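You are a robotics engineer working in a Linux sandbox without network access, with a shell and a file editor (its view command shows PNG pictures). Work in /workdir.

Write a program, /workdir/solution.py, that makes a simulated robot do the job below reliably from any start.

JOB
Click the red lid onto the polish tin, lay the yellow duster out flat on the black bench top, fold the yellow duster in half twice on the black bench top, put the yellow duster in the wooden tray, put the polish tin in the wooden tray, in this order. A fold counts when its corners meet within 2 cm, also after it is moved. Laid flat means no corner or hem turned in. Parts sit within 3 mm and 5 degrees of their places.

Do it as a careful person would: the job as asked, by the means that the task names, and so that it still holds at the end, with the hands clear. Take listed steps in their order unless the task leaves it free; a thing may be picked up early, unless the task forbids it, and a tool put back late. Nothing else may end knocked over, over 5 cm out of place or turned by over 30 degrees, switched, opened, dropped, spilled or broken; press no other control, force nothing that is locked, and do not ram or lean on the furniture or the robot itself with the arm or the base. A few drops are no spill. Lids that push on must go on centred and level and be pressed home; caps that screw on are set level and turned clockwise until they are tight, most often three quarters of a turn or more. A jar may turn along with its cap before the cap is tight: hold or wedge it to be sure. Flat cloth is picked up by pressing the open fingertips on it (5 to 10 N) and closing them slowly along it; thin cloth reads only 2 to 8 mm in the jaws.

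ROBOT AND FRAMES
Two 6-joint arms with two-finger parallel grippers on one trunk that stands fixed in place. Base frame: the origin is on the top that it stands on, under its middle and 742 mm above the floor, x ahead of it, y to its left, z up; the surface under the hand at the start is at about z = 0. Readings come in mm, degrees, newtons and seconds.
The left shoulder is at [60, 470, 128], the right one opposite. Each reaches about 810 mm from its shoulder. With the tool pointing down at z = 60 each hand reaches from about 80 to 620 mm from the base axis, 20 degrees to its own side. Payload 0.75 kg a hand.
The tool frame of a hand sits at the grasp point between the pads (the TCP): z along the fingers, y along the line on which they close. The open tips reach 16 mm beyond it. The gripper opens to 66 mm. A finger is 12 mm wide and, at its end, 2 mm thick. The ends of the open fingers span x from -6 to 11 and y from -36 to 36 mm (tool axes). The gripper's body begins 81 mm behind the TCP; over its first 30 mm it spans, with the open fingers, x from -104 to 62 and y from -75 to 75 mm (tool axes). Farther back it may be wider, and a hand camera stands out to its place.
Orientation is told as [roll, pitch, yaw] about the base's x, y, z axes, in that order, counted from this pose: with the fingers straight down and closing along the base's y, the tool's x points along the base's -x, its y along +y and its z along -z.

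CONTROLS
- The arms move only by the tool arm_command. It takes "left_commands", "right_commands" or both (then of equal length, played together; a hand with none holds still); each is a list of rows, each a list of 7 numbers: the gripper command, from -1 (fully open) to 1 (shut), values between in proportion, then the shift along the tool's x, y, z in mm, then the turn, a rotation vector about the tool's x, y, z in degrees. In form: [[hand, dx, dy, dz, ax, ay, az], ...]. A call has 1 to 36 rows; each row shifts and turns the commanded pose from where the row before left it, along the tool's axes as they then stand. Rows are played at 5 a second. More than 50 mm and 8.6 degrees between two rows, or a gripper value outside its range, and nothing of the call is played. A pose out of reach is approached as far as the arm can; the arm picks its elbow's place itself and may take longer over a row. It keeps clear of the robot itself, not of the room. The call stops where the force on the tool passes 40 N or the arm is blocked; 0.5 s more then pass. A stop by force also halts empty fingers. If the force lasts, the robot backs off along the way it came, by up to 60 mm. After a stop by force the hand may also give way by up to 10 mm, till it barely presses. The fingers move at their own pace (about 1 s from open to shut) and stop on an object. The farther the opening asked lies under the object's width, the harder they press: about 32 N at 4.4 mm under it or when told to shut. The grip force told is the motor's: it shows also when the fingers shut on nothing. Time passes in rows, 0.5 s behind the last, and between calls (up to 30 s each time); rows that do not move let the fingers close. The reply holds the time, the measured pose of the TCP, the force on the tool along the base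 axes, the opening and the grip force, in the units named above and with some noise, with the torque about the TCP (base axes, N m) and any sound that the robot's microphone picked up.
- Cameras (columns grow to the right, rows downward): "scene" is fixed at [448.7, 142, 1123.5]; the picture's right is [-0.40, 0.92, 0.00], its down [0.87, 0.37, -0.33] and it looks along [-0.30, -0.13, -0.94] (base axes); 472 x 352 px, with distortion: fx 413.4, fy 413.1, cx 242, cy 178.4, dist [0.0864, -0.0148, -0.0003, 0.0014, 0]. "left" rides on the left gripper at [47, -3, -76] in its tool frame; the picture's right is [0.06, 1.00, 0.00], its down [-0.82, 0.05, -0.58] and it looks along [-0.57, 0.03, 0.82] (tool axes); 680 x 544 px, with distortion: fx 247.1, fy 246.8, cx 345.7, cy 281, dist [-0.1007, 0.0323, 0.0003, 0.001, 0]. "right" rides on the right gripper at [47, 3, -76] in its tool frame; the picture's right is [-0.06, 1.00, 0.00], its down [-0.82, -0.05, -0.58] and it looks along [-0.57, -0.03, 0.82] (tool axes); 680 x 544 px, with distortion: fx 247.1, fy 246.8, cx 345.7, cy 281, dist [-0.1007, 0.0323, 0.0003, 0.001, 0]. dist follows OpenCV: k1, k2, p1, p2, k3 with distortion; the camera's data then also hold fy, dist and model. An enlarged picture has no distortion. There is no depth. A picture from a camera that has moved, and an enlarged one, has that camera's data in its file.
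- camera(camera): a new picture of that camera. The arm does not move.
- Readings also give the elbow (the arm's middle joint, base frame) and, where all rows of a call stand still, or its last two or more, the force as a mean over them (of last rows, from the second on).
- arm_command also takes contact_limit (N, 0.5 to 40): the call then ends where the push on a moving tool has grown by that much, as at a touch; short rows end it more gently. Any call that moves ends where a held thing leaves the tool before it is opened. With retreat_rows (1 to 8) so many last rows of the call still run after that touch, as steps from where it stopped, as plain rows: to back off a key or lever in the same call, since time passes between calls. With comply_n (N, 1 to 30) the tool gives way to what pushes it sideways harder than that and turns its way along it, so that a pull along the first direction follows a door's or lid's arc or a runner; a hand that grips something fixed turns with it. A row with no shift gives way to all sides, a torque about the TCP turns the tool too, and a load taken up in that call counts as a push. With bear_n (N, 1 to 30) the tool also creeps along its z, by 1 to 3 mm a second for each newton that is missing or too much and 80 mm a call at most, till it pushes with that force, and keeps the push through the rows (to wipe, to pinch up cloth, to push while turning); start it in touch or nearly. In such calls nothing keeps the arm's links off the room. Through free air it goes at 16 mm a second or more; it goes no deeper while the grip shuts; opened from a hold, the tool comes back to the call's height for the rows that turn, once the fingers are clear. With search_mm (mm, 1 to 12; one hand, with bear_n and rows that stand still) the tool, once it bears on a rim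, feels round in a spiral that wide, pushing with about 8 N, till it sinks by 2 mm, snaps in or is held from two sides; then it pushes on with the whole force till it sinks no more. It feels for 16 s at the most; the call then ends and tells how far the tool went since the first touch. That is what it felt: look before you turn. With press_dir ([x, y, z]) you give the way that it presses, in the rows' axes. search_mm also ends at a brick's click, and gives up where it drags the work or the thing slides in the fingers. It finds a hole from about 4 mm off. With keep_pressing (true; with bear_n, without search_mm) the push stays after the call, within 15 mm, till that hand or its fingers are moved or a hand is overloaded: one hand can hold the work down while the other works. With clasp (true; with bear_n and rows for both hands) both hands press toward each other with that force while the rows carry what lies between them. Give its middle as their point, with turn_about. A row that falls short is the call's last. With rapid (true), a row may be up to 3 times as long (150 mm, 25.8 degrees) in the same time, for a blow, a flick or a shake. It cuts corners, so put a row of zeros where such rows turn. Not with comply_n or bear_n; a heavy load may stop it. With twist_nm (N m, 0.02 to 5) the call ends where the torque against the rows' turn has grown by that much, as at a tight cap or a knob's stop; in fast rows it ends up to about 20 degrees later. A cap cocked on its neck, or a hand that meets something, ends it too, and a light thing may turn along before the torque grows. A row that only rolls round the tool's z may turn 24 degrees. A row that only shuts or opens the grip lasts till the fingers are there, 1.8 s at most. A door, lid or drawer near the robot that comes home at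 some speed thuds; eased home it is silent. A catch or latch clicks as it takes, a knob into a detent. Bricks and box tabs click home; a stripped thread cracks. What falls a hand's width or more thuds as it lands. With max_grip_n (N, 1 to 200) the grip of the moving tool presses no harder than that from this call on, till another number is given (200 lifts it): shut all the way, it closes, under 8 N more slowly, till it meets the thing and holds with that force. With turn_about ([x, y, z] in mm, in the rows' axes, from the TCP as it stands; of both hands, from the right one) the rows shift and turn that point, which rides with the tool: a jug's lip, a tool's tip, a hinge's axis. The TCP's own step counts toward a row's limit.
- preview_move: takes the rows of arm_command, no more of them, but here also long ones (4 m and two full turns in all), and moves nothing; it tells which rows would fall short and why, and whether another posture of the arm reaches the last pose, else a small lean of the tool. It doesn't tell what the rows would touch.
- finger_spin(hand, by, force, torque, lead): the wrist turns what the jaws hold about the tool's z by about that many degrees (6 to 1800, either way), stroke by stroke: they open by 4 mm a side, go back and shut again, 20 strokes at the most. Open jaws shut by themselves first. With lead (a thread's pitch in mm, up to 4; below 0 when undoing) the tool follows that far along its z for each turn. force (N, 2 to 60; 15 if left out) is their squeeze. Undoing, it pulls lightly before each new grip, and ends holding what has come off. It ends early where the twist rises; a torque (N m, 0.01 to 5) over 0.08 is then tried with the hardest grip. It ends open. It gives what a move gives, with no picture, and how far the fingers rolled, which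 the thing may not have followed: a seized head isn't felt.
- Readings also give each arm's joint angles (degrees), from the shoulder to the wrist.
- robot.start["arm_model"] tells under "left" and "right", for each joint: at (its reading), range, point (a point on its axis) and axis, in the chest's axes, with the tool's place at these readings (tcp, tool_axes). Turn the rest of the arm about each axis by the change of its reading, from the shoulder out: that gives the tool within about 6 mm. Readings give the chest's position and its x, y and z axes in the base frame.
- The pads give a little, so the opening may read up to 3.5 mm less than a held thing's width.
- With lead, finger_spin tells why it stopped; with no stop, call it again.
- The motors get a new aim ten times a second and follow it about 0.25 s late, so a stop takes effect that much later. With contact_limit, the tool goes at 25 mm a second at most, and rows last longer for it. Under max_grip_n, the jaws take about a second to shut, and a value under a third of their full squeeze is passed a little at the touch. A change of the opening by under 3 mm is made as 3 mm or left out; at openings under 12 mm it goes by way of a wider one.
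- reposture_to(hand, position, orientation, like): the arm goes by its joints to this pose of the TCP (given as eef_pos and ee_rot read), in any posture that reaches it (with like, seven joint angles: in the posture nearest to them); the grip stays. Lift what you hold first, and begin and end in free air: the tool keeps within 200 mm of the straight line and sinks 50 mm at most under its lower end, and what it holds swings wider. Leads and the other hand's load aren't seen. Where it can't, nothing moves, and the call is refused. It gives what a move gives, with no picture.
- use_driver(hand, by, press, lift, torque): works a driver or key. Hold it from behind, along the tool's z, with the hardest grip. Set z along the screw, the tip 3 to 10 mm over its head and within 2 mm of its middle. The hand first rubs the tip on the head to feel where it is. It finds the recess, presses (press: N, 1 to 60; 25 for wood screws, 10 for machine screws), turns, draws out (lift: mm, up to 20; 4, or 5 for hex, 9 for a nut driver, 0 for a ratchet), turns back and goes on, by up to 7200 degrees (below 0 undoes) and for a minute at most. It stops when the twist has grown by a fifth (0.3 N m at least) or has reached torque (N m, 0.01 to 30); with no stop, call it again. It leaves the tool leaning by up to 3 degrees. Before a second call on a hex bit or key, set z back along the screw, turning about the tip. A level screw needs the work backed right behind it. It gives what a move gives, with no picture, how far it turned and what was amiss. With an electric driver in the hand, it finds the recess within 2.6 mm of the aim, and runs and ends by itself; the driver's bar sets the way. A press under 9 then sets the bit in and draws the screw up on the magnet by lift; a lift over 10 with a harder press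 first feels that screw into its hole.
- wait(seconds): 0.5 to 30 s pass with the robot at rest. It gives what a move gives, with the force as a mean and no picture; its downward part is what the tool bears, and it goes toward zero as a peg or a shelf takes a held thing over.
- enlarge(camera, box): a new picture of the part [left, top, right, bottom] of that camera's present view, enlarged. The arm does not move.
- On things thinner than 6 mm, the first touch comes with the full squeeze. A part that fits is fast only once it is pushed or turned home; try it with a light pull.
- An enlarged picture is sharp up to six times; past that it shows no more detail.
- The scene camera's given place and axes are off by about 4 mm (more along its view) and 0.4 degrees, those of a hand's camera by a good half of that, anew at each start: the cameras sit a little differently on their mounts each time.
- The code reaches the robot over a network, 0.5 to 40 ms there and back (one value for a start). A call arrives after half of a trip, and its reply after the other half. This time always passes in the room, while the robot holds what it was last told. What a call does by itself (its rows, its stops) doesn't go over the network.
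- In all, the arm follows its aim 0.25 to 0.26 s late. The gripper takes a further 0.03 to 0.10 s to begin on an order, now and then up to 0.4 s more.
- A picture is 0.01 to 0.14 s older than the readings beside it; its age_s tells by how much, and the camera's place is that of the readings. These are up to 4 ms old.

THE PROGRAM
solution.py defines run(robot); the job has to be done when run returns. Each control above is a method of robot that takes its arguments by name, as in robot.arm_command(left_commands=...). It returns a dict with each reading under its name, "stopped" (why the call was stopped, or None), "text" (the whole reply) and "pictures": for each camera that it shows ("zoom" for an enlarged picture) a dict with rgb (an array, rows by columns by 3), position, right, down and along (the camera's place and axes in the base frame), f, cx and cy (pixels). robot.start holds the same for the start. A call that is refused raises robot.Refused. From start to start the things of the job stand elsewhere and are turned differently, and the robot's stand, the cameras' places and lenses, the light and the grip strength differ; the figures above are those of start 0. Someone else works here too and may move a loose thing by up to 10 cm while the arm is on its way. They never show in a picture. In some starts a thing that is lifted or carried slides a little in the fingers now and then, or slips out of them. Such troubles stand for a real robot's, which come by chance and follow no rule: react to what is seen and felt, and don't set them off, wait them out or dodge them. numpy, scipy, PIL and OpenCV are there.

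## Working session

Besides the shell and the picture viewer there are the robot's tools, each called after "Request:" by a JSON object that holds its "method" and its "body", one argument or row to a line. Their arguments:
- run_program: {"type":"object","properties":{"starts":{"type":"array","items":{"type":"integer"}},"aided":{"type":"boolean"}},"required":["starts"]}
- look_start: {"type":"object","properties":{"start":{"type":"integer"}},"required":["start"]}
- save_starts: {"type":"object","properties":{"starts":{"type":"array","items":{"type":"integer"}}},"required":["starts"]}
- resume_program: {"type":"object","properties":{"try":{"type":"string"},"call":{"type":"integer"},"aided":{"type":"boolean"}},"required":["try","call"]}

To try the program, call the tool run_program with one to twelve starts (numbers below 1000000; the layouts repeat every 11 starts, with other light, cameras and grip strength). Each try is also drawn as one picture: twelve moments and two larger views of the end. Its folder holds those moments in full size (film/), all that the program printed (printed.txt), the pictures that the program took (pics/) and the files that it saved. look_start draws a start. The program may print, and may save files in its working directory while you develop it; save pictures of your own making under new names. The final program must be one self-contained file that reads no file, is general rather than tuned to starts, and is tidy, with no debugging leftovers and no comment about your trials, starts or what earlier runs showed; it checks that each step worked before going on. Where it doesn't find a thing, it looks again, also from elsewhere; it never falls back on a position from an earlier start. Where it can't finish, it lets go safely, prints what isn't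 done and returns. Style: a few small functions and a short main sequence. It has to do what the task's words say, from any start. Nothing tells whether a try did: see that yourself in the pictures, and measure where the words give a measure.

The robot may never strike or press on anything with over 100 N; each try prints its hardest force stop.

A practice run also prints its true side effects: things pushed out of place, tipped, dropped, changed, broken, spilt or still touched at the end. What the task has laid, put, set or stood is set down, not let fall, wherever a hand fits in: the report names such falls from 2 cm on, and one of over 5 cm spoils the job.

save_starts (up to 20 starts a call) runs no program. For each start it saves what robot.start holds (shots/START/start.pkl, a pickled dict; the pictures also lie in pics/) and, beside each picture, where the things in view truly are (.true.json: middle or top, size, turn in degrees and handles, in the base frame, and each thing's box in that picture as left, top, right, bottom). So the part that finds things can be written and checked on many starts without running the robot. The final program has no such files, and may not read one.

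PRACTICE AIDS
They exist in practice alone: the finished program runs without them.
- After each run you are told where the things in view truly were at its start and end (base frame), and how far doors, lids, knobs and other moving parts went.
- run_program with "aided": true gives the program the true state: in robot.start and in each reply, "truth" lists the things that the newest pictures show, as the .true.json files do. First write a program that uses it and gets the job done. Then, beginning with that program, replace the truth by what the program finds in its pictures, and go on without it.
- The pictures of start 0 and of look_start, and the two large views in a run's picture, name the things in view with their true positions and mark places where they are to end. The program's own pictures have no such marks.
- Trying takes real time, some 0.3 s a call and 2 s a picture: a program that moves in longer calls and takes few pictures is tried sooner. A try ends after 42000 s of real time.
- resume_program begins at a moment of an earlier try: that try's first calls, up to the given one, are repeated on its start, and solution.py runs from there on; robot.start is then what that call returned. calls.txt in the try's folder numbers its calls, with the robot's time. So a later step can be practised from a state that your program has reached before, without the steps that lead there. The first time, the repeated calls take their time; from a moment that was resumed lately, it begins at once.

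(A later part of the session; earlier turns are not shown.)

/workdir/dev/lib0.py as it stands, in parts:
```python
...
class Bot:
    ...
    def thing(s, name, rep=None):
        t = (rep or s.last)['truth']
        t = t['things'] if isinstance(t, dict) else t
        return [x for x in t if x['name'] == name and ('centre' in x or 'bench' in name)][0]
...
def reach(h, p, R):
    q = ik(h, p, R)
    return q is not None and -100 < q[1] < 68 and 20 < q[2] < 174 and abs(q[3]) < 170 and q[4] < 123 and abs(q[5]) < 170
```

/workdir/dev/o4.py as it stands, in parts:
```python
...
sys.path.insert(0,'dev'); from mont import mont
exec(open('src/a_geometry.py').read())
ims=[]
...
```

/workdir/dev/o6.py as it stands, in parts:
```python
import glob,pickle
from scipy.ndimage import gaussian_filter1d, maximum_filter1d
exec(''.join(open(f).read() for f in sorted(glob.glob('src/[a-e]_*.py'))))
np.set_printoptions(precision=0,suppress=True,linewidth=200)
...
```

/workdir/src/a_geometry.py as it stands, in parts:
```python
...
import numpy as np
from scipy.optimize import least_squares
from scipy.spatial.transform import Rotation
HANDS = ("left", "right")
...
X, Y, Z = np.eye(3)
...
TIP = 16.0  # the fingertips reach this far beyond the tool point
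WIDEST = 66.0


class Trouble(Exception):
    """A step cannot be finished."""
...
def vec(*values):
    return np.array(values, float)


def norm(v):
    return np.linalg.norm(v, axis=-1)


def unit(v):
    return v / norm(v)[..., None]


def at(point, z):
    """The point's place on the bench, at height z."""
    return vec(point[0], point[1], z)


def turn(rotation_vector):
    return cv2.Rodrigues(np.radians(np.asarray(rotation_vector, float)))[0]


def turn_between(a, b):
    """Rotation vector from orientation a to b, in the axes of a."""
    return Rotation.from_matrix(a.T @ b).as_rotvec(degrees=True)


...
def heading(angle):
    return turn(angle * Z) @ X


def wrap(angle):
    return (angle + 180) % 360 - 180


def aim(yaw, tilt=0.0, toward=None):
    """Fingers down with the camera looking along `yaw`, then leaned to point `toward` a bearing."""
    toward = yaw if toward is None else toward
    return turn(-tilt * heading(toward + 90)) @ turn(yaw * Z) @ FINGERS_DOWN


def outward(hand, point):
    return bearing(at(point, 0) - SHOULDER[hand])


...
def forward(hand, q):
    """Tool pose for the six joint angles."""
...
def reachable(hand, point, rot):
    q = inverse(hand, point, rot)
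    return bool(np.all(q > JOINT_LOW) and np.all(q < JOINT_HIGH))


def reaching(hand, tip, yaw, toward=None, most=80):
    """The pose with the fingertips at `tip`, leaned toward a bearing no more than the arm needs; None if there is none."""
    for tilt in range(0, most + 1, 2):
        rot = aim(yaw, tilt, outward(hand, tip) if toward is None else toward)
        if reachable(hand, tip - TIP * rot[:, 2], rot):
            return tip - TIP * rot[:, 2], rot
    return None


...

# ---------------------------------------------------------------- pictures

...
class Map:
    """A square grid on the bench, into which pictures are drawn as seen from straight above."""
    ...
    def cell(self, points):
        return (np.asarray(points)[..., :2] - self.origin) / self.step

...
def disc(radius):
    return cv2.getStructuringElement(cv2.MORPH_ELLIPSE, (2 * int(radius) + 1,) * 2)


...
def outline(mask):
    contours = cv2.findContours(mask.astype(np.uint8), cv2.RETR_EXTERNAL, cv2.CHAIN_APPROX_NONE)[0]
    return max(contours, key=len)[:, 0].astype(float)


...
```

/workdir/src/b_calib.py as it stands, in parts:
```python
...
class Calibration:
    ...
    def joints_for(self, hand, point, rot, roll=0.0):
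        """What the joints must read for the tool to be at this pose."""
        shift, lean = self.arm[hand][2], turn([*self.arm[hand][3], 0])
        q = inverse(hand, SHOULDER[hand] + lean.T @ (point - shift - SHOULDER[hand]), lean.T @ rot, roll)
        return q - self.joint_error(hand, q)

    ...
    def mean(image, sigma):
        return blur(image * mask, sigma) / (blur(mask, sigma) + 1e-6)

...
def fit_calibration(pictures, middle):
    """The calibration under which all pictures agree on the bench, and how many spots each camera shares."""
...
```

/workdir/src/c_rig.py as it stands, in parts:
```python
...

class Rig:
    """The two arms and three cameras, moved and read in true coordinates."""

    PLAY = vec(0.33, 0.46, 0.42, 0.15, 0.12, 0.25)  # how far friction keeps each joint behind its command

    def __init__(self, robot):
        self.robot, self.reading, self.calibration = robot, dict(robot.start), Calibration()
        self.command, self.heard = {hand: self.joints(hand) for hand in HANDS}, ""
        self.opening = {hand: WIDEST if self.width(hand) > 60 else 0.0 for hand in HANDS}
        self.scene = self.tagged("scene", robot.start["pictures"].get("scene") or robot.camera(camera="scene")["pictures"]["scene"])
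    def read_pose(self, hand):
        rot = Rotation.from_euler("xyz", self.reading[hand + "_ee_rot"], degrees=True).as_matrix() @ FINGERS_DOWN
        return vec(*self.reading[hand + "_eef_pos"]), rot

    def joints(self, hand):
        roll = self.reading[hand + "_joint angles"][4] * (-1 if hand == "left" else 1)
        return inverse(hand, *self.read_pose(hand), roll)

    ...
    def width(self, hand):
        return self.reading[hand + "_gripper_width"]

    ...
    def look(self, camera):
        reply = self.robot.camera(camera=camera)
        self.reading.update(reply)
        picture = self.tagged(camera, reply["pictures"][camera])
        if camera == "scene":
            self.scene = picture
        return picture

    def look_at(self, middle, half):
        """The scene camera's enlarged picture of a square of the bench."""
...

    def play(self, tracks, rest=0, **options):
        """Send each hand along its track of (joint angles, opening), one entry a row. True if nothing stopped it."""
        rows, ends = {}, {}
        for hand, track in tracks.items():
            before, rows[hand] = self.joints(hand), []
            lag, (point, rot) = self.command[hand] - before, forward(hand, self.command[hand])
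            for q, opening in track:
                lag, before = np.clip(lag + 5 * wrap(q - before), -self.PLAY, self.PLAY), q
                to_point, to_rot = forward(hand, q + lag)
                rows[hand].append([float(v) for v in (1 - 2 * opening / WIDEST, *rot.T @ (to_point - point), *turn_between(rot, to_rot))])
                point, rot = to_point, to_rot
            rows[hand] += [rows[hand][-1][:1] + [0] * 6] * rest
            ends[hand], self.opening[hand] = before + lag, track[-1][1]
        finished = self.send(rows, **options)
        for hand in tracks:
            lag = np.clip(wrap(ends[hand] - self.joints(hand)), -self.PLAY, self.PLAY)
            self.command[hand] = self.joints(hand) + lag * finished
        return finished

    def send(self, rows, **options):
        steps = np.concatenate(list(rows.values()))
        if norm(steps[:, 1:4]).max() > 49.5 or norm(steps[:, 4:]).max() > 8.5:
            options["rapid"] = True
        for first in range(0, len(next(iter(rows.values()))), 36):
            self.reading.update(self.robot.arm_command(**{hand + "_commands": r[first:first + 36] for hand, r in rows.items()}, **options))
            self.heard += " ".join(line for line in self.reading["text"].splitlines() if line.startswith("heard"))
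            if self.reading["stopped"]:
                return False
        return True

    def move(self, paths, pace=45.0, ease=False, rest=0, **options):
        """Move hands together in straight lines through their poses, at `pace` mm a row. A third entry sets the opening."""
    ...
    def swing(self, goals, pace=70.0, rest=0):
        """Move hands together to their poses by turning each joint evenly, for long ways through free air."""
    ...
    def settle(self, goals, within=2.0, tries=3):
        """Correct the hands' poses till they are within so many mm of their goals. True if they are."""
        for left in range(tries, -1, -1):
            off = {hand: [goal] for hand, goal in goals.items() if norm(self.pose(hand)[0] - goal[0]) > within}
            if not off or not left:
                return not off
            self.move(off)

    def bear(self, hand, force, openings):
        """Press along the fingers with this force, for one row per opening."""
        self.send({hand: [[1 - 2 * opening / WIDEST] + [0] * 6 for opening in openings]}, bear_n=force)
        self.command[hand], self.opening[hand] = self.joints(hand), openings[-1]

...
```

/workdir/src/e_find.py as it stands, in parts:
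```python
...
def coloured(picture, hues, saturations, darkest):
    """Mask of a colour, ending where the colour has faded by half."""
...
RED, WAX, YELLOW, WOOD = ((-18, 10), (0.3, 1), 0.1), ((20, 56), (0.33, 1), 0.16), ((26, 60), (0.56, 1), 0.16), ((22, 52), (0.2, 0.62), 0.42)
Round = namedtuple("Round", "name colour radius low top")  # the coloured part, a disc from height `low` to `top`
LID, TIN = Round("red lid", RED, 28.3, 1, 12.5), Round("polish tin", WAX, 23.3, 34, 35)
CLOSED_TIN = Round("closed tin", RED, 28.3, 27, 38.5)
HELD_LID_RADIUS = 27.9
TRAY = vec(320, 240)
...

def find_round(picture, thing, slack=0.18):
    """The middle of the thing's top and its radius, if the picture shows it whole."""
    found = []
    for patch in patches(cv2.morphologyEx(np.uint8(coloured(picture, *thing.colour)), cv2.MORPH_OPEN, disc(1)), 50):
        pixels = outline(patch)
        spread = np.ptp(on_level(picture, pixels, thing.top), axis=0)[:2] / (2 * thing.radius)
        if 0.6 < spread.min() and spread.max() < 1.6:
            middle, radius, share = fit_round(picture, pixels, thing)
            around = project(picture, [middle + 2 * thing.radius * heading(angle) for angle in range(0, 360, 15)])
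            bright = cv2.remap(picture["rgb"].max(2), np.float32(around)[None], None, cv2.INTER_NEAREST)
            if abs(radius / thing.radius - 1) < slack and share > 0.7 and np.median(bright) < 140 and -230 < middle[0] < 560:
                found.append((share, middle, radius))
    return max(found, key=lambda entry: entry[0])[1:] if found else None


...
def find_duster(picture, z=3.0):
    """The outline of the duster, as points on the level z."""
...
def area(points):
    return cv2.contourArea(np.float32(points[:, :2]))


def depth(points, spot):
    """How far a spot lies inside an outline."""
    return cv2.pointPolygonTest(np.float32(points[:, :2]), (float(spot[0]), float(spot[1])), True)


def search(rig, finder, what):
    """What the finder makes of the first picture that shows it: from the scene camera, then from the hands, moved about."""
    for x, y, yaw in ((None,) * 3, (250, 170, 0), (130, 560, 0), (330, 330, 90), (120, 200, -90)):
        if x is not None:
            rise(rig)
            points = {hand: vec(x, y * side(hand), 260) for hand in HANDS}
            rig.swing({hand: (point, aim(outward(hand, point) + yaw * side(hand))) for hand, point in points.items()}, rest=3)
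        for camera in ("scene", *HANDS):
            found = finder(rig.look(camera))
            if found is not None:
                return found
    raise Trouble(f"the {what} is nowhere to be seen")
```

View /workdir/v/a.png

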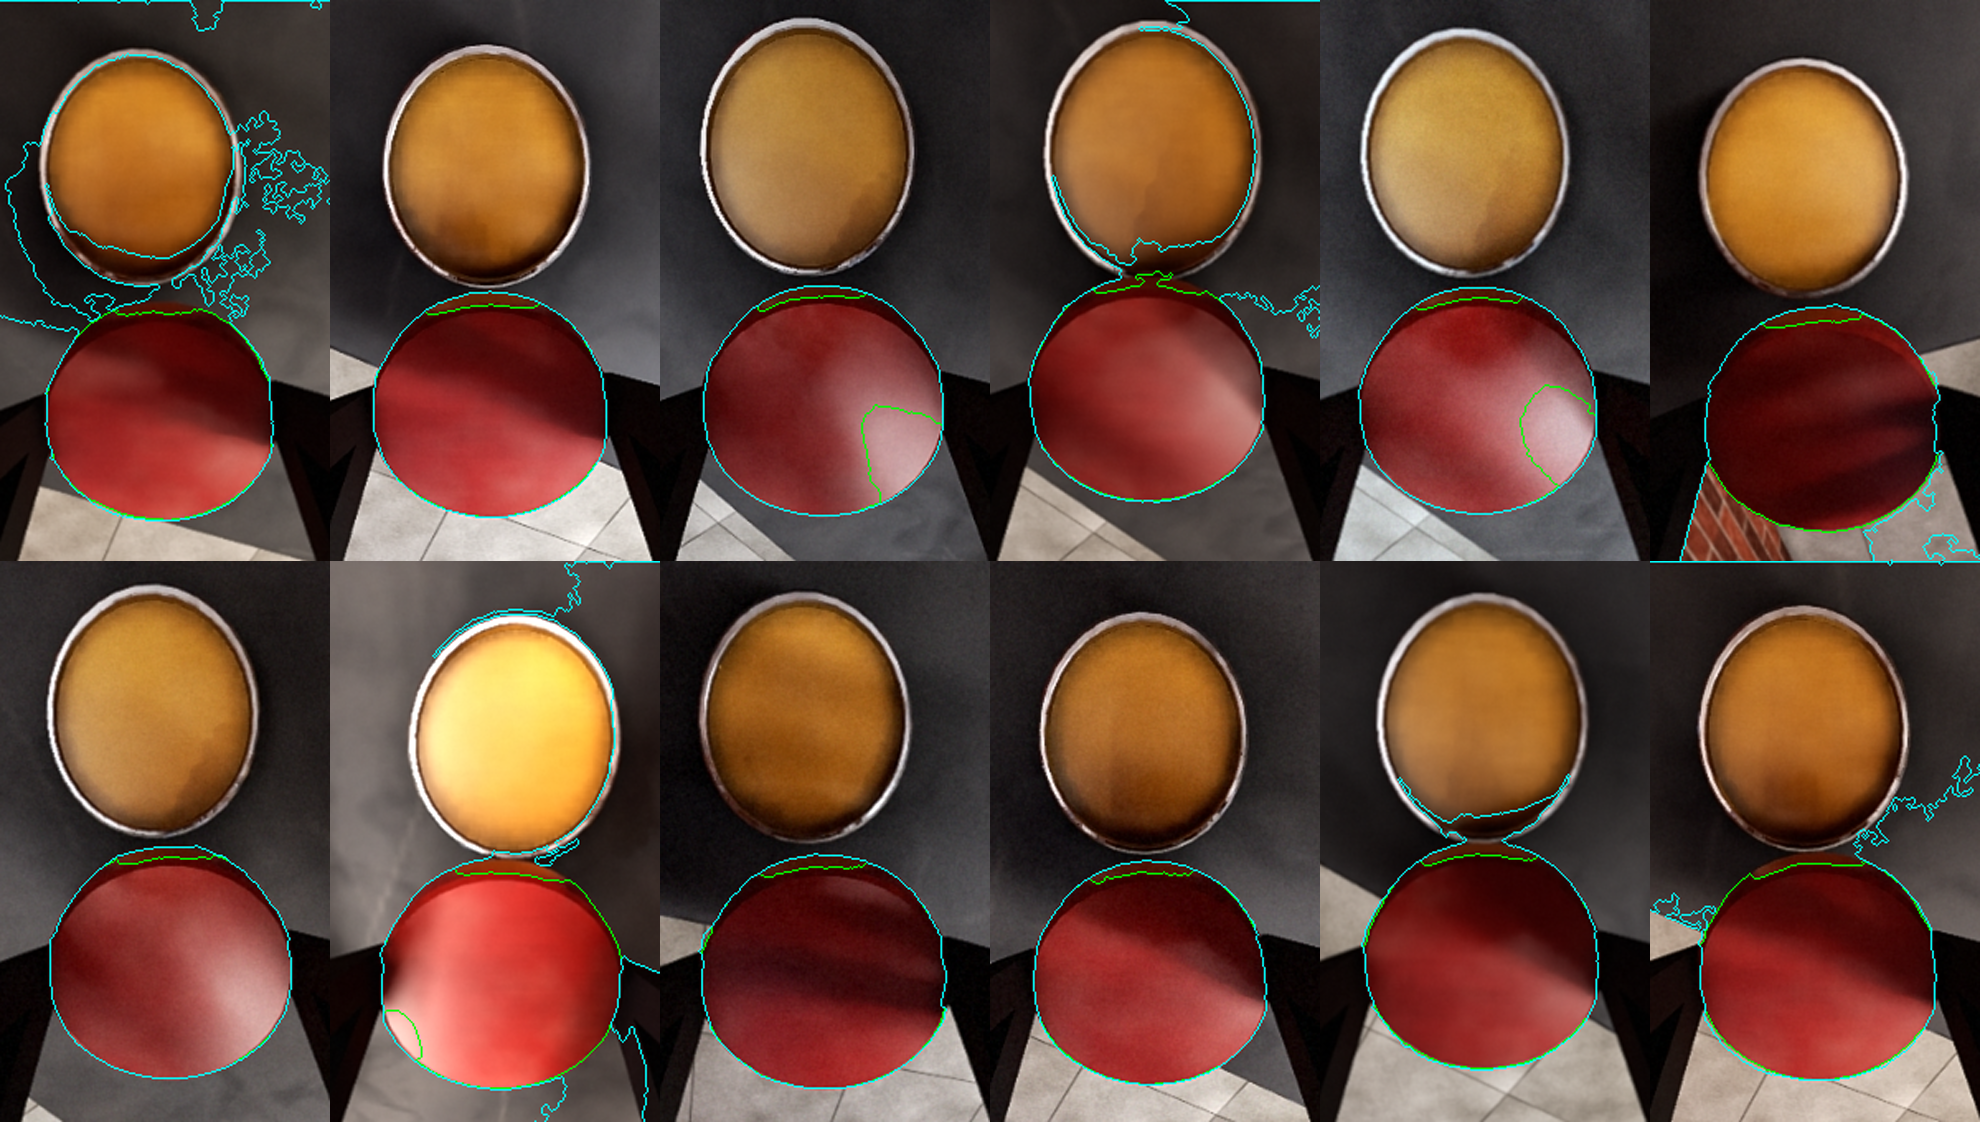

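```bash
cd /workdir && mkdir -p old && cp -r src old/src_033 && cp -r dev old/dev_033 && python3 - <<'EOF'
import re
s=open('src/a_geometry.py').read()
a=s.index('def reaching('); b=s.index('# ---------------------------------------------------------------- pictures')
s=s[:a]+'''def fingertips(pose):
    return pose[0] + TIP * pose[1][:, 2]


def tipped(tip, rot):
    return tip - TIP * rot[:, 2], rot


def touching(spot, rot):
    """The pose in which the lowest part of the fingertips is at a spot."""
    lean = at(rot[:, 2], 0)
    return tipped(spot + 18 * lean + 12 * norm(lean) * Z, rot)


def backed(pose, way):
    return pose[0] - way * pose[1][:, 2], pose[1]


def raised(pose, way):
    return pose[0] + way * Z, pose[1]


def has_room(point, rot, fence=None):
    """Whether the gripper's body is clear of the leaning trunk, and in front of a plane (point, normal) if one is given."""
    body = point + BODY @ rot.T
    clear = norm(body[:, :2] + np.outer(0.24 * (body[:, 2] - 50), X[:2])).min() > 32
    return clear and (fence is None or ((body - fence[0]) @ fence[1]).min() > 5)


def reaching(hand, spot, yaw, towards=(), leans=range(0, 80, 4), fence=None, tilt=np.zeros(3)):
    """The pose that touches a spot, leaned toward one of the bearings no more than the arm needs; None if there is none."""
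    for lean in leans:
        for toward in (towards or [outward(hand, spot)])[:None if lean else 1]:
            pose = touching(spot, turn(tilt) @ aim(yaw, lean, toward))
            if has_room(*pose, fence) and reachable(hand, *pose):
                return pose
    return None


'''+s[b:]
s=s.replace('WIDEST = 66.0\n','WIDEST = 66.0\nBODY = np.array([(x, y, z) for x in (-104, -62, -20, 20, 62) for y in (-75, -38, 0, 38, 75) for z in (-81, -130)], float)\n')
s=s.replace('from scipy.optimize','from scipy.ndimage import gaussian_filter1d, maximum_filter1d\nfrom scipy.optimize')
s=s.replace('''def norm(v):''','''def norm(v):''')
open('src/a_geometry.py','w').write(s)

s=open('src/c_rig.py').read()
s=s.replace('''class Rig:
''','''def row(a, b, opening):
    """The row of an arm command that leads from pose a to pose b."""
    return [round(float(v), 4) for v in (1 - 2 * opening / WIDEST, *a[1].T @ (b[0] - a[0]), *turn_between(a[1], b[1]))]


class Rig:
''')
a=s.index('    def play('); b=s.index('    def send(')
s=s[:a]+'''    def play(self, tracks, rest=0, **options):
        """Send each hand along its track of (joint angles, opening), one entry a row. True if nothing stopped it."""
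        rows, ends = {}, {}
        for hand, track in tracks.items():
            before, rows[hand] = self.joints(hand), []
            lag, pose = self.command[hand] - before, forward(hand, self.command[hand])
            for q, opening in track:
                lag, before = np.clip(lag + 5 * wrap(q - before), -self.PLAY, self.PLAY), q
                last, pose = pose, forward(hand, q + lag)
                rows[hand].append(row(last, pose, opening))
            rows[hand] += [row(pose, pose, track[-1][1])] * rest
            ends[hand], self.opening[hand] = before + lag, track[-1][1]
        finished = self.send(rows, **options)
        for hand in tracks:
            lag = np.clip(wrap(ends[hand] - self.joints(hand)), -self.PLAY, self.PLAY)
            self.command[hand] = self.joints(hand) + lag * finished
        return finished

'''+s[b:]
a=s.index('    def bear(')
s=s[:a]+'''    def nudge(self, paths, **options):
        """Move hands by the steps between their poses, one a row: for hands that press on something and lag their command."""
        rows = {}
        for hand, path in paths.items():
            read = [forward(hand, self.calibration.joints_for(hand, *pose, self.joints(hand)[3])) for pose in path]
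            rows[hand] = [row(a, b, self.opening[hand]) for a, b in zip(read, read[1:])]
        self.send(rows, **options)
        self.command.update({hand: self.joints(hand) for hand in paths})

    def grip(self, hands, opening, rows=1, **options):
        """Set the fingers' opening and stand still for so many rows."""
        self.opening.update({hand: opening for hand in hands})
        self.send({hand: [[1 - 2 * opening / WIDEST] + [0] * 6] * rows for hand in hands}, **options)

    def lift(self, hands, way=24):
        """Take hands that have been pressing straight up."""
        self.nudge({hand: [raised(self.pose(hand), z) for z in np.linspace(0, way, 4)] for hand in hands})
'''
open('src/c_rig.py','w').write(s)
EOF
cat > src/d_setup.py <<'EOF'


# ---------------------------------------------------------------- getting ready

def side(hand):
    return 1 if hand == "left" else -1


def parked(hand):
    return vec(280, 490 * side(hand), 220), aim(0), WIDEST


def rise(rig, height=130.0):
    """Bring hands that are low straight up."""
    low = {hand: [(at(point, height), rot)] for hand in HANDS for point, rot in [rig.pose(hand)] if point[2] < height - 30}
    for hand, [(point, rot)] in low.items():
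        if not reachable(hand, point, rot):
            low[hand] = [(point - 50 * heading(outward(hand, point)), rot)]
    if low:
        rig.move(low)


def park(rig, rest=0):
    rise(rig)
    away = {hand: parked(hand) for hand in HANDS if norm(rig.pose(hand)[0] - parked(hand)[0]) > 20 or rig.opening[hand] < WIDEST}
    if away:
        rig.swing(away, rest=rest)


def tour(rig):
    """Pictures of the free part of the bench, from many postures and with all cameras."""
    s = side(rig.near)
    stops = {rig.near: [(300, 320, 230, 0, 0, 0), (260, 220, 150, -70, 0, 0), (290, 80, 150, -60, 0, 0), (260, 60, 280, 0, 25, 0),
                        (210, 130, 160, 0, 45, 0), (230, 170, 170, 30, 35, 70), (240, 200, 150, 70, 0, 0), (280, 260, 200, 20, -20, 20)],
             rig.far: [(270, -60, 250, 0, 10, 0), (260, 0, 150, -60, 0, 0), (250, 20, 170, -20, 35, -50), (250, 130, 150, 0, 40, 0),
                       (250, 60, 280, 20, 35, 0), (250, 20, 150, 60, 10, 0), (290, -20, 190, 30, 30, 50)]}
    pictures = [rig.look_at(vec(x, y * s, 0), 130) for x, y in ((250, 30), (250, 250), (120, 150))]
    for hand in stops:
        for x, y, z, yaw, tilt, toward in stops[hand]:
            point = vec(x, y * s, z)
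            rig.swing({hand: (point, aim(outward(hand, point) - s * yaw, tilt, outward(hand, point) - s * toward))}, rest=2)
            pictures.append(rig.look(hand))
        rig.swing({hand: parked(hand)})
    return pictures


def calibrate(rig):
    pictures = []
    for _ in range(2):
        pictures += tour(rig)
        rig.calibration, shared = fit_calibration(pictures, vec(220, 130 * side(rig.near)))
        if min(shared.values()) > 100:
            return
    raise Trouble("the cameras do not agree on where the bench is")


def get_ready(rig):
    """The duster is worked on beside the tray: the hand on that side is the near one, the hand on the tray's side the far one."""
    park(rig, rest=2)
    tray, _ = search(rig, find_tray, "tray")
    rig.near, rig.far = HANDS if tray[1] < 0 else HANDS[::-1]
    park(rig)
    calibrate(rig)
EOF
python3 - <<'EOF'
s=open('/workdir/src/e_find.py').read()
s=s.replace('def find_round(picture, thing, slack=0.18):','def find_round(picture, thing, slack=0.18, least=0.7):').replace('share > 0.7 and','share > least and')
s=s.replace('''HELD_LID_RADIUS''','''LOOSE_LID = Round("lid on the tin", RED, 28.3, 33, 44)
HELD_LID_RADIUS''')
s=s.replace("rig.look(camera))\n            if found is not None:","rig.look(camera))\n            if found is not None:")
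open('/workdir/src/e_find.py','w').write(s.rstrip('\n')+'\n')
EOF
cat > src/f_tin.py <<'EOF'


# ---------------------------------------------------------------- the tin

def facing(hand, point):
    return aim(outward(hand, point))


def sight(rig, hand, thing, place=None):
    """Hover over a round thing till the hand's camera has it right below. The middle of its top."""
    for _ in range(6):
        if place is None:
            park(rig)
            place = search(rig, lambda picture: find_round(picture, thing), thing.name)[0]
        hover = at(place, thing.top + 60), facing(hand, place), WIDEST
        if norm(rig.pose(hand)[0] - hover[0]) > 90:
            rise(rig)
            rig.swing({hand: (at(place, 130), *hover[1:])})
        rig.move({hand: [hover]}, pace=25, ease=True, rest=2)
        found = find_round(rig.look(hand), thing, 0.1, 0.6)
        if found and norm(found[0] - place) < 15:
            return found[0]
        place = found and found[0]
    raise Trouble(f"the {thing.name} cannot be made out from above")


def holds_round(rig, hand):
    return 50 < rig.width(hand) < 61


def take(rig, hand, thing, height, place=None):
    """Close the fingers round a thing, their tips at this height. The middle of its top."""
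    for _ in range(4):
        place = sight(rig, hand, thing, place)
        above, down = [tipped(at(place, z), facing(hand, place)) for z in (thing.top + 8, height)]
        rig.move({hand: [above]}, pace=20, ease=True)
        rig.settle({hand: above}, 1.5, 5)
        rig.move({hand: [down]}, pace=8)
        if rig.settle({hand: down}, 2.5, 2):
            rig.grip([hand], 0)
            if holds_round(rig, hand):
                return place
            rig.grip([hand], WIDEST)
    raise Trouble(f"the {thing.name} cannot be grasped")


def carry(rig, hand, goal, height):
    """Lift what the hand holds till the fingertips are at `height`, and take it over to a place. True if it is still held."""
    point, rot = rig.pose(hand)
    lifted = at(point, height + TIP)
    rig.move({hand: [(lifted, rot)]}, pace=15)
    if holds_round(rig, hand):
        rig.move({hand: [tipped(at(spot, height), facing(hand, spot)) for spot in np.linspace(lifted, goal, 4)[1:]]}, pace=30, rest=2)
    return holds_round(rig, hand)


def set_down(rig, hand, spot):
    """Lower what the hand holds till the fingertips are at a spot, and let go."""
    rig.move({hand: [tipped(spot, facing(hand, spot))]}, pace=8, ease=True)
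    rig.grip([hand], WIDEST)
    rise(rig)


def lid_in_hand(rig, hand, picture, held):
    """The middle of the held lid's top in the tool's axes, starting from a guess."""
    point, rot = rig.pose(hand)
    top = (point + rot @ held)[2]
    found = find_round(picture, LID._replace(low=top - 11.5, top=top), least=0.5)
    if found is None:
        return held
    return rot.T @ (picture["position"] + (found[0] - picture["position"]) * HELD_LID_RADIUS / found[1] - point)


def seat_lid(rig, hand, tin, held):
    """Lower the held lid onto the tin. True if it went over the neck rather than landing on the rim."""
    rot = facing(hand, tin)
    high, over, entering, down = [(at(tin, top) - rot @ held, rot) for top in (64, 53, 46.5, 41.5)]
    rig.move({hand: [high, over]}, pace=18)
    rig.settle({hand: over}, 0.9, 8)
    rig.move({hand: [entering]}, pace=3)
    rig.move({hand: [down]}, pace=3)
    return holds_round(rig, hand) and rig.pose(hand)[0][2] < down[0][2] + 2.1


def lay_lid_aside(rig, hand, tin):
    """Put the held lid on the bench beside the tin."""
    spot = tin + 110 * unit(at(vec(260, 300 * side(hand), 0) - tin, 0))
    if carry(rig, hand, spot, 55):
        set_down(rig, hand, at(spot, 2))


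def put_lid_on(rig, hand, miss):
    """Take the lid and set it on the tin; where that fails, try again so far off the middle. True if it sits there."""
    tin = sight(rig, hand, TIN)
    lid = take(rig, hand, LID, 3.0)
    point, rot = rig.pose(hand)
    held = rot.T @ (lid - point) * vec(1, 0, 1)
    offsets = [0 * miss, miss, -miss]
    for _ in range(6):
        if not offsets or not carry(rig, hand, tin + 56 * heading(outward(hand, tin)), 62):
            break
        picture = rig.look(hand)
        found = find_round(picture, TIN)
        expected, tin = tin, (found or search(rig, lambda view: find_round(view, TIN), TIN.name))[0]
        if found and norm(tin - expected) < 8 and seat_lid(rig, hand, tin + offsets.pop(0), lid_in_hand(rig, hand, picture, held)):
            rig.grip([hand], WIDEST)
            return True
    if holds_round(rig, hand):
        lay_lid_aside(rig, hand, tin)
    return False


def clicked(rig):
    return "snap" in rig.heard or "click" in rig.heard


def press_lid(rig, hand):
    """Press on the middle of the lid with the shut fingers, unless it sits askew. True if it clicked."""
    lid = sight(rig, hand, CLOSED_TIN, at(rig.pose(hand)[0], CLOSED_TIN.top))
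    over = *tipped(lid + 6 * Z, facing(hand, lid)), 0.0
    rig.move({hand: [(*raised(over, 15), 0.0)]}, pace=10, rest=2)
    rig.settle({hand: over}, 2)
    for force in (5, 14, 22, 30):
        rig.grip([hand], 0, 5, bear_n=force)
        if clicked(rig) or fingertips(rig.pose(hand))[2] > lid[2] + 5.5:
            break
    rig.lift([hand], 60)
    return clicked(rig)


def close_tin(rig):
    hand, rig.heard = rig.near, ""
    for attempt in range(6):
        if put_lid_on(rig, hand, 1.6 * heading(67 * attempt)):
            if press_lid(rig, hand) or press_lid(rig, hand):
                return
            lay_lid_aside(rig, hand, take(rig, hand, LOOSE_LID, 35.0, at(rig.pose(hand)[0], LOOSE_LID.top)))
    raise Trouble("the lid has not clicked")


def move_tin(rig, hand, goal, lift):
    """Stand the closed tin at a place, lifting it by so much on the way."""
    for _ in range(4):
        take(rig, hand, CLOSED_TIN, 16.0)
        if carry(rig, hand, goal, 16 + lift):
            return set_down(rig, hand, goal + 15 * Z)
    raise Trouble("the tin keeps slipping out")
EOF
cat > src/g_shape.py <<'EOF'


# ---------------------------------------------------------------- the duster's shape

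SIDE = 314.0  # the duster's side
Edge = namedtuple("Edge", "worth a b length")  # a stretch of the outline, counter-clockwise from a to b


def evened(points):
    """An outline made counter-clockwise and smooth, with a point every 2 mm."""
    points = gaussian_filter1d(points[::1 if cv2.contourArea(np.float32(points[:, :2]), True) > 0 else -1], 1.0, axis=0, mode="wrap")
    way = np.r_[0, np.cumsum(norm(np.diff(points, axis=0)))]
    return np.column_stack([np.interp(np.arange(0, way[-1], 2), way, column) for column in (points * vec(1, 1, 0)).T])


def survey(rig, z=3.0):
    """With the hands out of the way, the duster's outline."""
    park(rig, rest=2)
    rough = search(rig, lambda picture: find_duster(picture, z), "duster")
    middle, radius = cv2.minEnclosingCircle(np.float32(rough[:, :2]))
    points = find_duster(rig.look_at(at(middle, 0), radius + 35), z)
    return evened(rough if points is None or area(points) < 0.6 * area(rough) else points)


def undisturbed(rig):
    """Whether the scene camera shows no duster where its last picture showed bare bench."""
    before = rig.scene
    bare = cv2.erode(np.uint8((before["rgb"].max(2) < 140) & ~coloured(before, *YELLOW)), disc(2)) > 0
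    return (coloured(rig.look("scene"), *YELLOW) & bare).sum() < 40


def cover(points):
    """The share of the whole duster's area that an outline holds."""
    return area(points) / SIDE ** 2


def bends(points, reach):
    """How far the outline turns at each point, seen over so many mm to either side."""
    before, after = points - np.roll(points, reach // 2, 0), np.roll(points, -reach // 2, 0) - points
    return wrap(bearing(after.T) - bearing(before.T))


def kinks(points):
    """The numbers of the points at which the outline turns, and how much each looks like a corner of the duster."""
    bend = bends(points, 16)
    found = np.flatnonzero((np.abs(bend) == maximum_filter1d(np.abs(bend), 13, mode="wrap")) & (np.abs(bend) > 22))
    legs = np.minimum(*(norm(points[np.roll(found, step)] - points[found]) for step in (1, -1)))
    square = np.clip((26 - np.abs(bends(points, 40)[found] - 85)) / 20, 0, 1)
    return found, square * np.clip((bend[found] - 55) / 15, 0, 1) * np.clip(legs / 80, 0.4, 1)


def edge_between(points, ends, likeness):
    """The stretch between two points of the outline, worth the more the longer it is and the more its ends look like corners."""
    a, b = points[list(ends)]
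    length = norm(b - a)
    if length > SIDE + 12:
        a, b = (a, a + (b - a) * 290 / length) if likeness[0] > likeness[1] else (b + (a - b) * 290 / length, b)
        likeness, length = [max(likeness), 0], 290
    whole = min(likeness) > 0.5 and length > SIDE - 20
    return Edge(length * (0.15 + sum(likeness)), a, b, min(length + 10, SIDE - 3) if whole else length)


def hems(points):
    """The unbroken stretches of the outline that two hands can take."""
    found, likeness = kinks(points)
    edges = [edge_between(points, found[[k - 1, k]], likeness[[k - 1, k]]) for k in range(len(found))]
    return [edge for edge in edges if edge.length > 150 and depth(points, (edge.a + edge.b) / 2) < 0.08 * edge.length]


def chords(points):
    """The stretches between neighbouring tips of the outline that two hands can take."""
    found, likeness = kinks(points)
    tips = np.flatnonzero([depth(cv2.convexHull(np.float32(points[:, :2]))[:, 0], points[k]) < 8 for k in found])
    pairs = [tips[[k - gap, k]] for gap in (1, 2) for k in range(len(tips)) if gap < len(tips)]
    edges = [edge_between(points, found[pair], likeness[pair]) for pair in pairs]
    return [edge._replace(worth=edge.worth / 2) for edge in edges if edge.length > 190 and depth(points, (edge.a + edge.b) / 2) < 25]


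def frame(points):
    """The corners of the smallest rectangle round an outline."""
    return np.column_stack([cv2.boxPoints(cv2.minAreaRect(np.float32(points[:, :2]))), np.zeros(4)])


def corners(points):
    """The four points of a roughly rectangular outline that reach farthest into the corners of its frame."""
    box = frame(points)
    ways = unit(box - np.roll(box, 1, 0)) + unit(box - np.roll(box, -1, 0))
    return points[(points @ ways.T).argmax(0)]


def sides(quad):
    return norm(quad - np.roll(quad, 1, 0))


def is_flat(points):
    """Whether the outline is the whole square, with no corner or hem missing."""
    quad = corners(points)
    sharp = bends(points, 24)[[norm(points - corner).argmin() for corner in quad]]
    return cover(points) > 0.96 and sides(quad).min() > SIDE - 14 and sharp.min() > 68


def is_folded(points, length, width):
    """Whether the outline fills a rectangle no larger than well met corners make it."""
    short, long = np.sort(sides(frame(points))[:2])
    return short < width + 12 and long < length + 13 and area(points) > 0.92 * length * width
EOF
cat > src/h_handle.py <<'EOF'


# ---------------------------------------------------------------- handling the duster

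FRONT = 394.0  # no fingertip presses farther ahead than this
BACK, LANE = 76.0, 13.0  # the duster is laid out ahead of x = BACK, from LANE beside the trunk's middle outward
Pinch = namedtuple("Pinch", "opening force slant", defaults=[0])
# An edge or crease, known by its middle and the way it faces, is lifted, turned by `twist` and laid down along that way.
# So much cloth is `hanging` from it; that first meets the bench at `touch` and is drawn on by `drag`; the hands `tilt` back.
Drape = namedtuple("Drape", "middle facing twist touch hanging drag tilt", defaults=[0])


def pinch_spot(points, target, closing, opening, margin):
    """The spot nearest to a target at which both open fingertips are on the cloth; None if there is none near."""
    grid = Map(target, 90, 1)
    cloth = cv2.fillPoly(np.zeros((grid.size,) * 2, np.uint8), [np.int32(grid.cell(points).round())], 1)
    room = cv2.distanceTransform(cloth * (grid.places[..., 0] < FRONT + margin), cv2.DIST_L2, 3)
    free = np.ones(room.shape, bool)
    for offset in [a * heading(closing) + b * heading(closing + 90) for a in (-opening / 2 - 2, opening / 2 + 2) for b in (-6, 6)]:
        free &= cv2.warpAffine(room, np.column_stack([np.eye(2), -offset[:2]]), room.shape) > margin
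    spots = grid.places[free]
    return spots[norm(spots - target).argmin()] if len(spots) and norm(spots - target).min() < 55 else None


def holds_cloth(rig, hand):
    return rig.width(hand) > 0.6


def hover(rig, poses, opening, within=2.5):
    """Bring the opened fingers to just above their poses."""
    rig.swing({hand: (*backed(pose, 90), opening) for hand, pose in poses.items()})
    rig.move({hand: [backed(pose, 45), raised(pose, 12)] for hand, pose in poses.items()}, pace=20, ease=True)
    rig.settle({hand: raised(pose, 11) for hand, pose in poses.items()}, within)


def levelled(pose, wanted, torque):
    """The pressing pose, rolled about the fingertips till both bear alike."""
    axis = unit(np.cross(pose[1][:, 1], Z))
    off = np.degrees(pose[1][2, 1] - wanted[1][2, 1]) - 0.25 * axis @ torque
    return tipped(fingertips(pose), turn(-off * axis) @ pose[1])


def press_and_shut(rig, poses, pinch):
    down = turn(pinch.slant * Y) @ -np.mean([rig.read_pose(hand)[1][2] for hand in poses], 0)
    press = {"bear_n": pinch.force, "press_dir": down.tolist()}
    rig.grip(poses, pinch.opening, 6, keep_pressing=True, **press)
    level = {hand: levelled(rig.pose(hand), pose, rig.reading[hand + "_torque"]) for hand, pose in poses.items()}
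    rig.nudge({hand: [rig.pose(hand), pose, pose] for hand, pose in level.items()}, keep_pressing=True, **press)
    rig.grip(poses, 0, **press)
    if pinch.force > 15:
        rig.grip(poses, 0, 6, **{**press, "bear_n": 4})


def pinch_up(rig, poses, pinch):
    """From just above, press the open fingertips on the cloth, shut them and lift a little. True if every hand holds."""
    rig.move({hand: [raised(pose, 3)] for hand, pose in poses.items()}, pace=8)
    alike = np.ptp([pose[1][2] for pose in poses.values()], axis=0).max() < 0.3
    for group in [poses] if alike else [{hand: pose} for hand, pose in poses.items()]:
        press_and_shut(rig, group, pinch)
    rig.lift(poses)
    return all(holds_cloth(rig, hand) for hand in poses)


def let_go(rig, hands):
    rig.grip(hands, 50)
    rig.move({hand: [backed(rig.pose(hand), 70)] for hand in hands}, pace=25)


def follow(rig, paths, pace, rest=0):
    """Move through the poses; where the cloth leaves a hand on the way, go on to the last of them."""
    if not rig.move(paths, pace, rest=rest):
        rig.move({hand: path[-1:] for hand, path in paths.items()}, pace, rest=rest)


def trail(rig, hand, start, end):
    """Hang the held duster from one place, draw it down along the bench to another and let go."""
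    point, rot = rig.pose(hand)
    up = [at(point, 130), *np.linspace(at(point, 200), start, 5)[1:]]
    tips = [*up, *np.linspace(start, at(end, 18), 9)[1:]]
    roll = wrap(bearing(-rot[:, 0]) - outward(hand, point))
    poses = [reaching(hand, tip, outward(hand, tip) + roll * 0.6 ** k) for k, tip in enumerate(tips)]
    if rig.move({hand: [pose for pose in poses[:len(up)] if pose]}, pace=40, rest=5) and holds_cloth(rig, hand):
        rig.move({hand: [pose for pose in poses[len(up):] if pose]}, pace=30)
    let_go(rig, [hand])


def stations(drape):
    """On the way up and down: the edge's middle, its twist, how steeply the cloth hangs from it and the hands' share of the tilt."""
    way, length = turn(drape.twist * Z) @ drape.facing, drape.hanging
    top, end = drape.touch - 30 * way, length + drape.drag
    up = [(at(drape.middle + share * (top - drape.middle), height * (length + 24)), share * drape.twist, slope, 0)
          for share, height, slope in ((0, 0.25, 0), (0.1, 0.6, 60), (0.3, 0.9, 90), (0.55, 1, 90), (0.8, 1, 90), (1, 1, 90))]
    down = [(at(drape.touch + ahead * way, z), drape.twist, slope, tilt)
            for ahead, z, slope, tilt in ((22, length - 8, 90, 0.2), (0.45 * end + 18, 0.6 * length, 60, 0.6), (end - 22, 30, 20, 1), (end, 13, 0, 1))]
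    return up, down


def plan_hand(hand, drape, spot, closing, yaw, opening, stretch, lean=0):
    """The poses in which a hand pinches, rises, lays down and leaves; None if it cannot."""
    line = np.cross(drape.facing, Z)
    line *= np.sign(line @ (spot - drape.middle))
    gather = 0.375 * opening * np.abs(np.array([line, drape.facing]) @ heading(closing))
    aside, behind = (spot - drape.middle) @ line - gather[0] + stretch, gather[1] - (spot - drape.middle) @ drape.facing
    up, down = stations(drape)
    away = [(down[-1][0] + turn(drape.twist * Z) @ (ahead * gather[1] / (0.375 * opening) * drape.facing) + z * Z, drape.twist, 0, tilt)
            for ahead, z, tilt in ((11, 0, 0.6), (23, 0, 0.2), (30, 18, 0), (30, 75, 0))]
    poses = [reaching(hand, spot, yaw, (yaw, yaw + 180), range(lean, 48, 2), (drape.middle, line))]
    for middle, twist, slope, tilt in up + down + away:
        if poses[-1] is None:
            break
        out, way = (turn(twist * Z) @ v for v in (line, drape.facing))
        tip = middle + aside * out - behind * (np.cos(np.radians(slope)) * way + np.sin(np.radians(slope)) * Z)
        towards = bearing(-out), outward(hand, tip), bearing(-tip)
        poses.append(reaching(hand, tip, yaw + twist, towards, range(lean, 64, 4), (middle, out), tilt * drape.tilt * np.cross(Z, way)))
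    if poses[-1] is None:
        return None
    return poses[0], poses[1:-8], poses[-8:-4], [(*pose, width) for pose, width in zip(poses[-4:], (30, 60, 60, 60))]


def yaws_for(hand, spot, closing):
    """Both ways of closing the fingers along a bearing, the easier first."""
    return sorted((closing + 90, closing - 90), key=lambda yaw: abs(wrap(yaw - outward(hand, spot))))


def first(options):
    return next((option for option in options if option is not None), None)


def lay_down(rig, plan):
    """Lift the pinched cloth, let it hang, lay it down and leave it."""
    follow(rig, {hand: poses[1] for hand, poses in plan.items()}, 35, rest=3)
    follow(rig, {hand: poses[2] for hand, poses in plan.items()}, 24)
    rig.move({hand: poses[3] for hand, poses in plan.items()}, pace=16)
EOF
cat > src/i_flatten.py <<'EOF'


# ---------------------------------------------------------------- laying the duster out

def fetch(rig, points):
    """Grab the heap where it is nearest to the free bench and draw it out there. Where the hand has left it."""
    hand, s = rig.near, side(rig.near)
    inner = min(20, 0.2 * np.sqrt(area(points)))
    spots = [spot for spot in Map(points.mean(0), 200, 5).places.reshape(-1, 3) if depth(points, spot) > inner]
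    spot = min(spots, key=lambda spot: abs(spot[0] - 230) + 0.3 * abs(spot[1] - 200 * s) + 5 * max(0, 150 - norm(spot + 25 * X)))
    pose = tipped(at(spot, 8), aim(0, 24, -140 * s) if spot[0] < 30 else aim(outward(hand, spot), 24))
    porch = vec(np.clip(spot[0], 80, 400), 230 * s, 220), aim(bearing(-pose[1][:, 0]))
    rig.swing({hand: porch})
    rig.move({hand: [backed(pose, 130)]})
    if undisturbed(rig):
        rig.move({hand: [pose]}, pace=25)
        rig.grip([hand], 0)
    rig.move({hand: [backed(pose, 130), raised(porch, 110)]}, pace=35)
    if rig.opening[hand] == 0 and holds_cloth(rig, hand):
        trail(rig, hand, vec(240, 400 * s, 380), vec(240, 10 * s, 0))
    return vec(240, 10 * s, 0)


def draw_out(rig, points, held, pinch):
    """Hang the duster from a corner, or else from the tip farthest from where it was last held. Where the hand has left it."""
    hand, s = rig.near, side(rig.near)
    found, likeness = kinks(points)
    worth = norm(points[found] - held) * (0.3 + likeness) * (bends(points, 16)[found] > 0)
    poses = (reaching(hand, spot, yaw, (yaw, yaw + 180), range(0, 48, 2))
             for tip in points[found[np.argsort(-worth)]]
             for closing in bearing(points[norm(points - tip) < 45].mean(0) - tip) + vec(0, 45, -45)
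             for spot in [pinch_spot(points, tip, closing, pinch.opening, 2)] if spot is not None
             for yaw in yaws_for(hand, spot, closing)[:1])
    pose = first(poses)
    if pose is None:
        return fetch(rig, points)
    hover(rig, {hand: pose}, pinch.opening)
    if not pinch_up(rig, {hand: pose}, pinch):
        let_go(rig, [hand])
        return held
    trail(rig, hand, vec(135, -10 * s, 425), vec(360, 410 * s, 0))
    return vec(360, 410 * s, 0)


def plan_sheet(rig, points, edge, pinch, slants, margin):
    """How both hands lay the duster out from one of its edges, and the way they lay it; None if that is out of reach."""
    s, outside = side(rig.near), unit(np.cross(edge.b - edge.a, Z))
    for way in (-X, X):
        twist = wrap(bearing(way) - bearing(outside))
        if abs(twist) > 115:
            continue
        drag = 70 if way[0] < 0 else 20
        touch = vec(BACK + SIDE / 2, (LANE + edge.length / 2) * s, 0) - (SIDE / 2 + drag) * way
        drape = Drape((edge.a + edge.b) / 2, outside, twist, touch, SIDE, drag)
        ends = sorted((edge.a, edge.b), key=lambda end: s * (turn(twist * Z) @ end)[1])
        plan = {hand: first(plan_hand(hand, drape, spot, closing, yaw, pinch.opening, 1 + (edge.length - norm(edge.b - edge.a)) / 2)
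                            for slant in slants
                            for closing in [bearing(outside) + slant * np.sign(np.cross(outside, end - drape.middle)[2])]
                            for spot in [pinch_spot(points, end, closing, pinch.opening, margin)] if spot is not None
                            for yaw in yaws_for(hand, spot, closing))
                for hand, end in zip((rig.far, rig.near), ends)}
        if all(plan.values()):
            return plan, way
    return None


def best_edges(points, laid, loose):
    """The edges worth lifting, the best first. The one that was last held is seldom a hem."""
    def worth(edge):
        outside = unit(np.cross(edge.b - edge.a, Z))
        return edge.worth * (0.4 if outside @ laid > 0.85 else 1) * (0.85 + 0.15 * abs(outside[0]))

    edges = hems(points) + (chords(points) if loose else [])
    return sorted((edge for edge in edges if loose or worth(edge) > 110), key=worth, reverse=True)[:5]


def closing_slants():
    return 90, -45, 45, 0


def lay_out(rig):
    """Hang the duster from ever better tips and edges till it lies flat. Its outline."""
    held, laid, loose, misses = np.zeros(3), np.zeros(3), False, 0
    for _ in range(ROUNDS):
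        points = survey(rig)
        if is_flat(points):
            return points
        pinch = Pinch(38 + 4 * (misses % 4), 10 + 2 * (misses % 3))
        if not 60 < points[:, 0].mean() < 400:
            held, laid, loose = fetch(rig, survey(rig, 20)), np.zeros(3), False
            continue
        slants = closing_slants()
        found = first(plan_sheet(rig, points, edge, pinch, slants, 2 + 2 * (misses % 4)) for edge in best_edges(points, laid, loose))
        if found is None or misses > 3:
            before, held = held, draw_out(rig, points, held, pinch)
            laid, loose, misses = np.zeros(3), held is not before, (misses + 1) * (held is before)
            continue
        plan, way = found
        poses = {hand: plan[hand][0] for hand in HANDS}
        hover(rig, poses, pinch.opening)
        if pinch_up(rig, poses, pinch):
            lay_down(rig, plan)
            held, laid, loose, misses = fingertips(plan[rig.near][2][-1]) / 2 + fingertips(plan[rig.far][2][-1]) / 2, way, False, 0
        else:
            let_go(rig, HANDS)
            misses += 1
    raise Trouble("the duster does not come to lie flat")


ROUNDS = 30
EOF
cat > src/j_fold.py <<'EOF'


# ---------------------------------------------------------------- folding the duster

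def fold(rig, ends, insets, way, crease, pinch, lean=0, stretch=0, tilt=0):
    """Pinch the cloth's middle line near both ends, lift it so that the halves hang together, and lay them along a way.

    The crease comes to lie at the given place. True if both hands held.
    """
    line = unit(ends[rig.near] - ends[rig.far])
    ahead = np.cross(line, Z) * np.sign(np.cross(line, Z)[0])
    drape = Drape(sum(ends.values()) / 2, ahead, wrap(bearing(way) - bearing(ahead)), crease - (SIDE / 2 + 25) * way, SIDE / 2, 25, tilt)
    spots = {rig.far: ends[rig.far] + insets[0] * line, rig.near: ends[rig.near] - insets[1] * line}
    plan = {hand: first(plan_hand(hand, drape, spot, bearing(ahead), yaw, pinch.opening, stretch, lean)
                        for yaw in yaws_for(hand, spot, bearing(ahead))) for hand, spot in spots.items()}
    if not all(plan.values()):
        return False
    poses = {hand: plan[hand][0] for hand in HANDS}
    hover(rig, poses, pinch.opening, 1.2)
    if undisturbed(rig) and pinch_up(rig, poses, pinch):
        lay_down(rig, plan)
        return True
    let_go(rig, HANDS)
    return False


def by_hand(rig, quad):
    """The corners of a rectangle in pairs, by the hand on whose side they lie."""
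    return dict(zip((rig.far, rig.near), np.split(quad[np.argsort(quad[:, 1] * side(rig.near))], 2)))


def crossing(points, spot, line):
    """Where the outline is met on the way from a spot inside it along a line."""
    ahead, aside = (points - spot) @ line, (points - spot) @ np.cross(line, Z)
    return spot + np.median(ahead[(np.abs(aside) < 25) & (ahead > 0)]) * line


def fold_once(rig, points):
    """Fold the flat duster into a strip whose crease faces the tray."""
    s, pairs = side(rig.near), by_hand(rig, corners(points))
    middle, line = sum(pairs.values()).mean(0) / 2, unit(pairs[rig.near].mean(0) - pairs[rig.far].mean(0))
    ends = {rig.near: crossing(points, middle, line), rig.far: crossing(points, middle, -line)}
    return fold(rig, ends, (9, 9), -s * Y, vec(BACK + SIDE / 2, LANE * s, 0), Pinch(44, 10))


def fold_again(rig, points):
    """Fold the strip into a square whose new crease faces ahead. The middle line stands square on the strip's open edge."""
    s, (a, b) = side(rig.near), by_hand(rig, corners(points))[rig.near]
    line = unit(np.cross(a - b, Z)) * np.sign(np.cross(a - b, Z)[1] * s)
    middle = (a + b) / 2 - SIDE / 4 * line
    ends = {rig.near: crossing(points, middle, line), rig.far: crossing(points, middle, -line)}
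    return fold(rig, ends, (10, 14), X, vec(325, (LANE + SIDE / 4) * s, 0), Pinch(46, 21, 28), lean=30, stretch=-4, tilt=35)
EOF
echo done
```

```text
done
```

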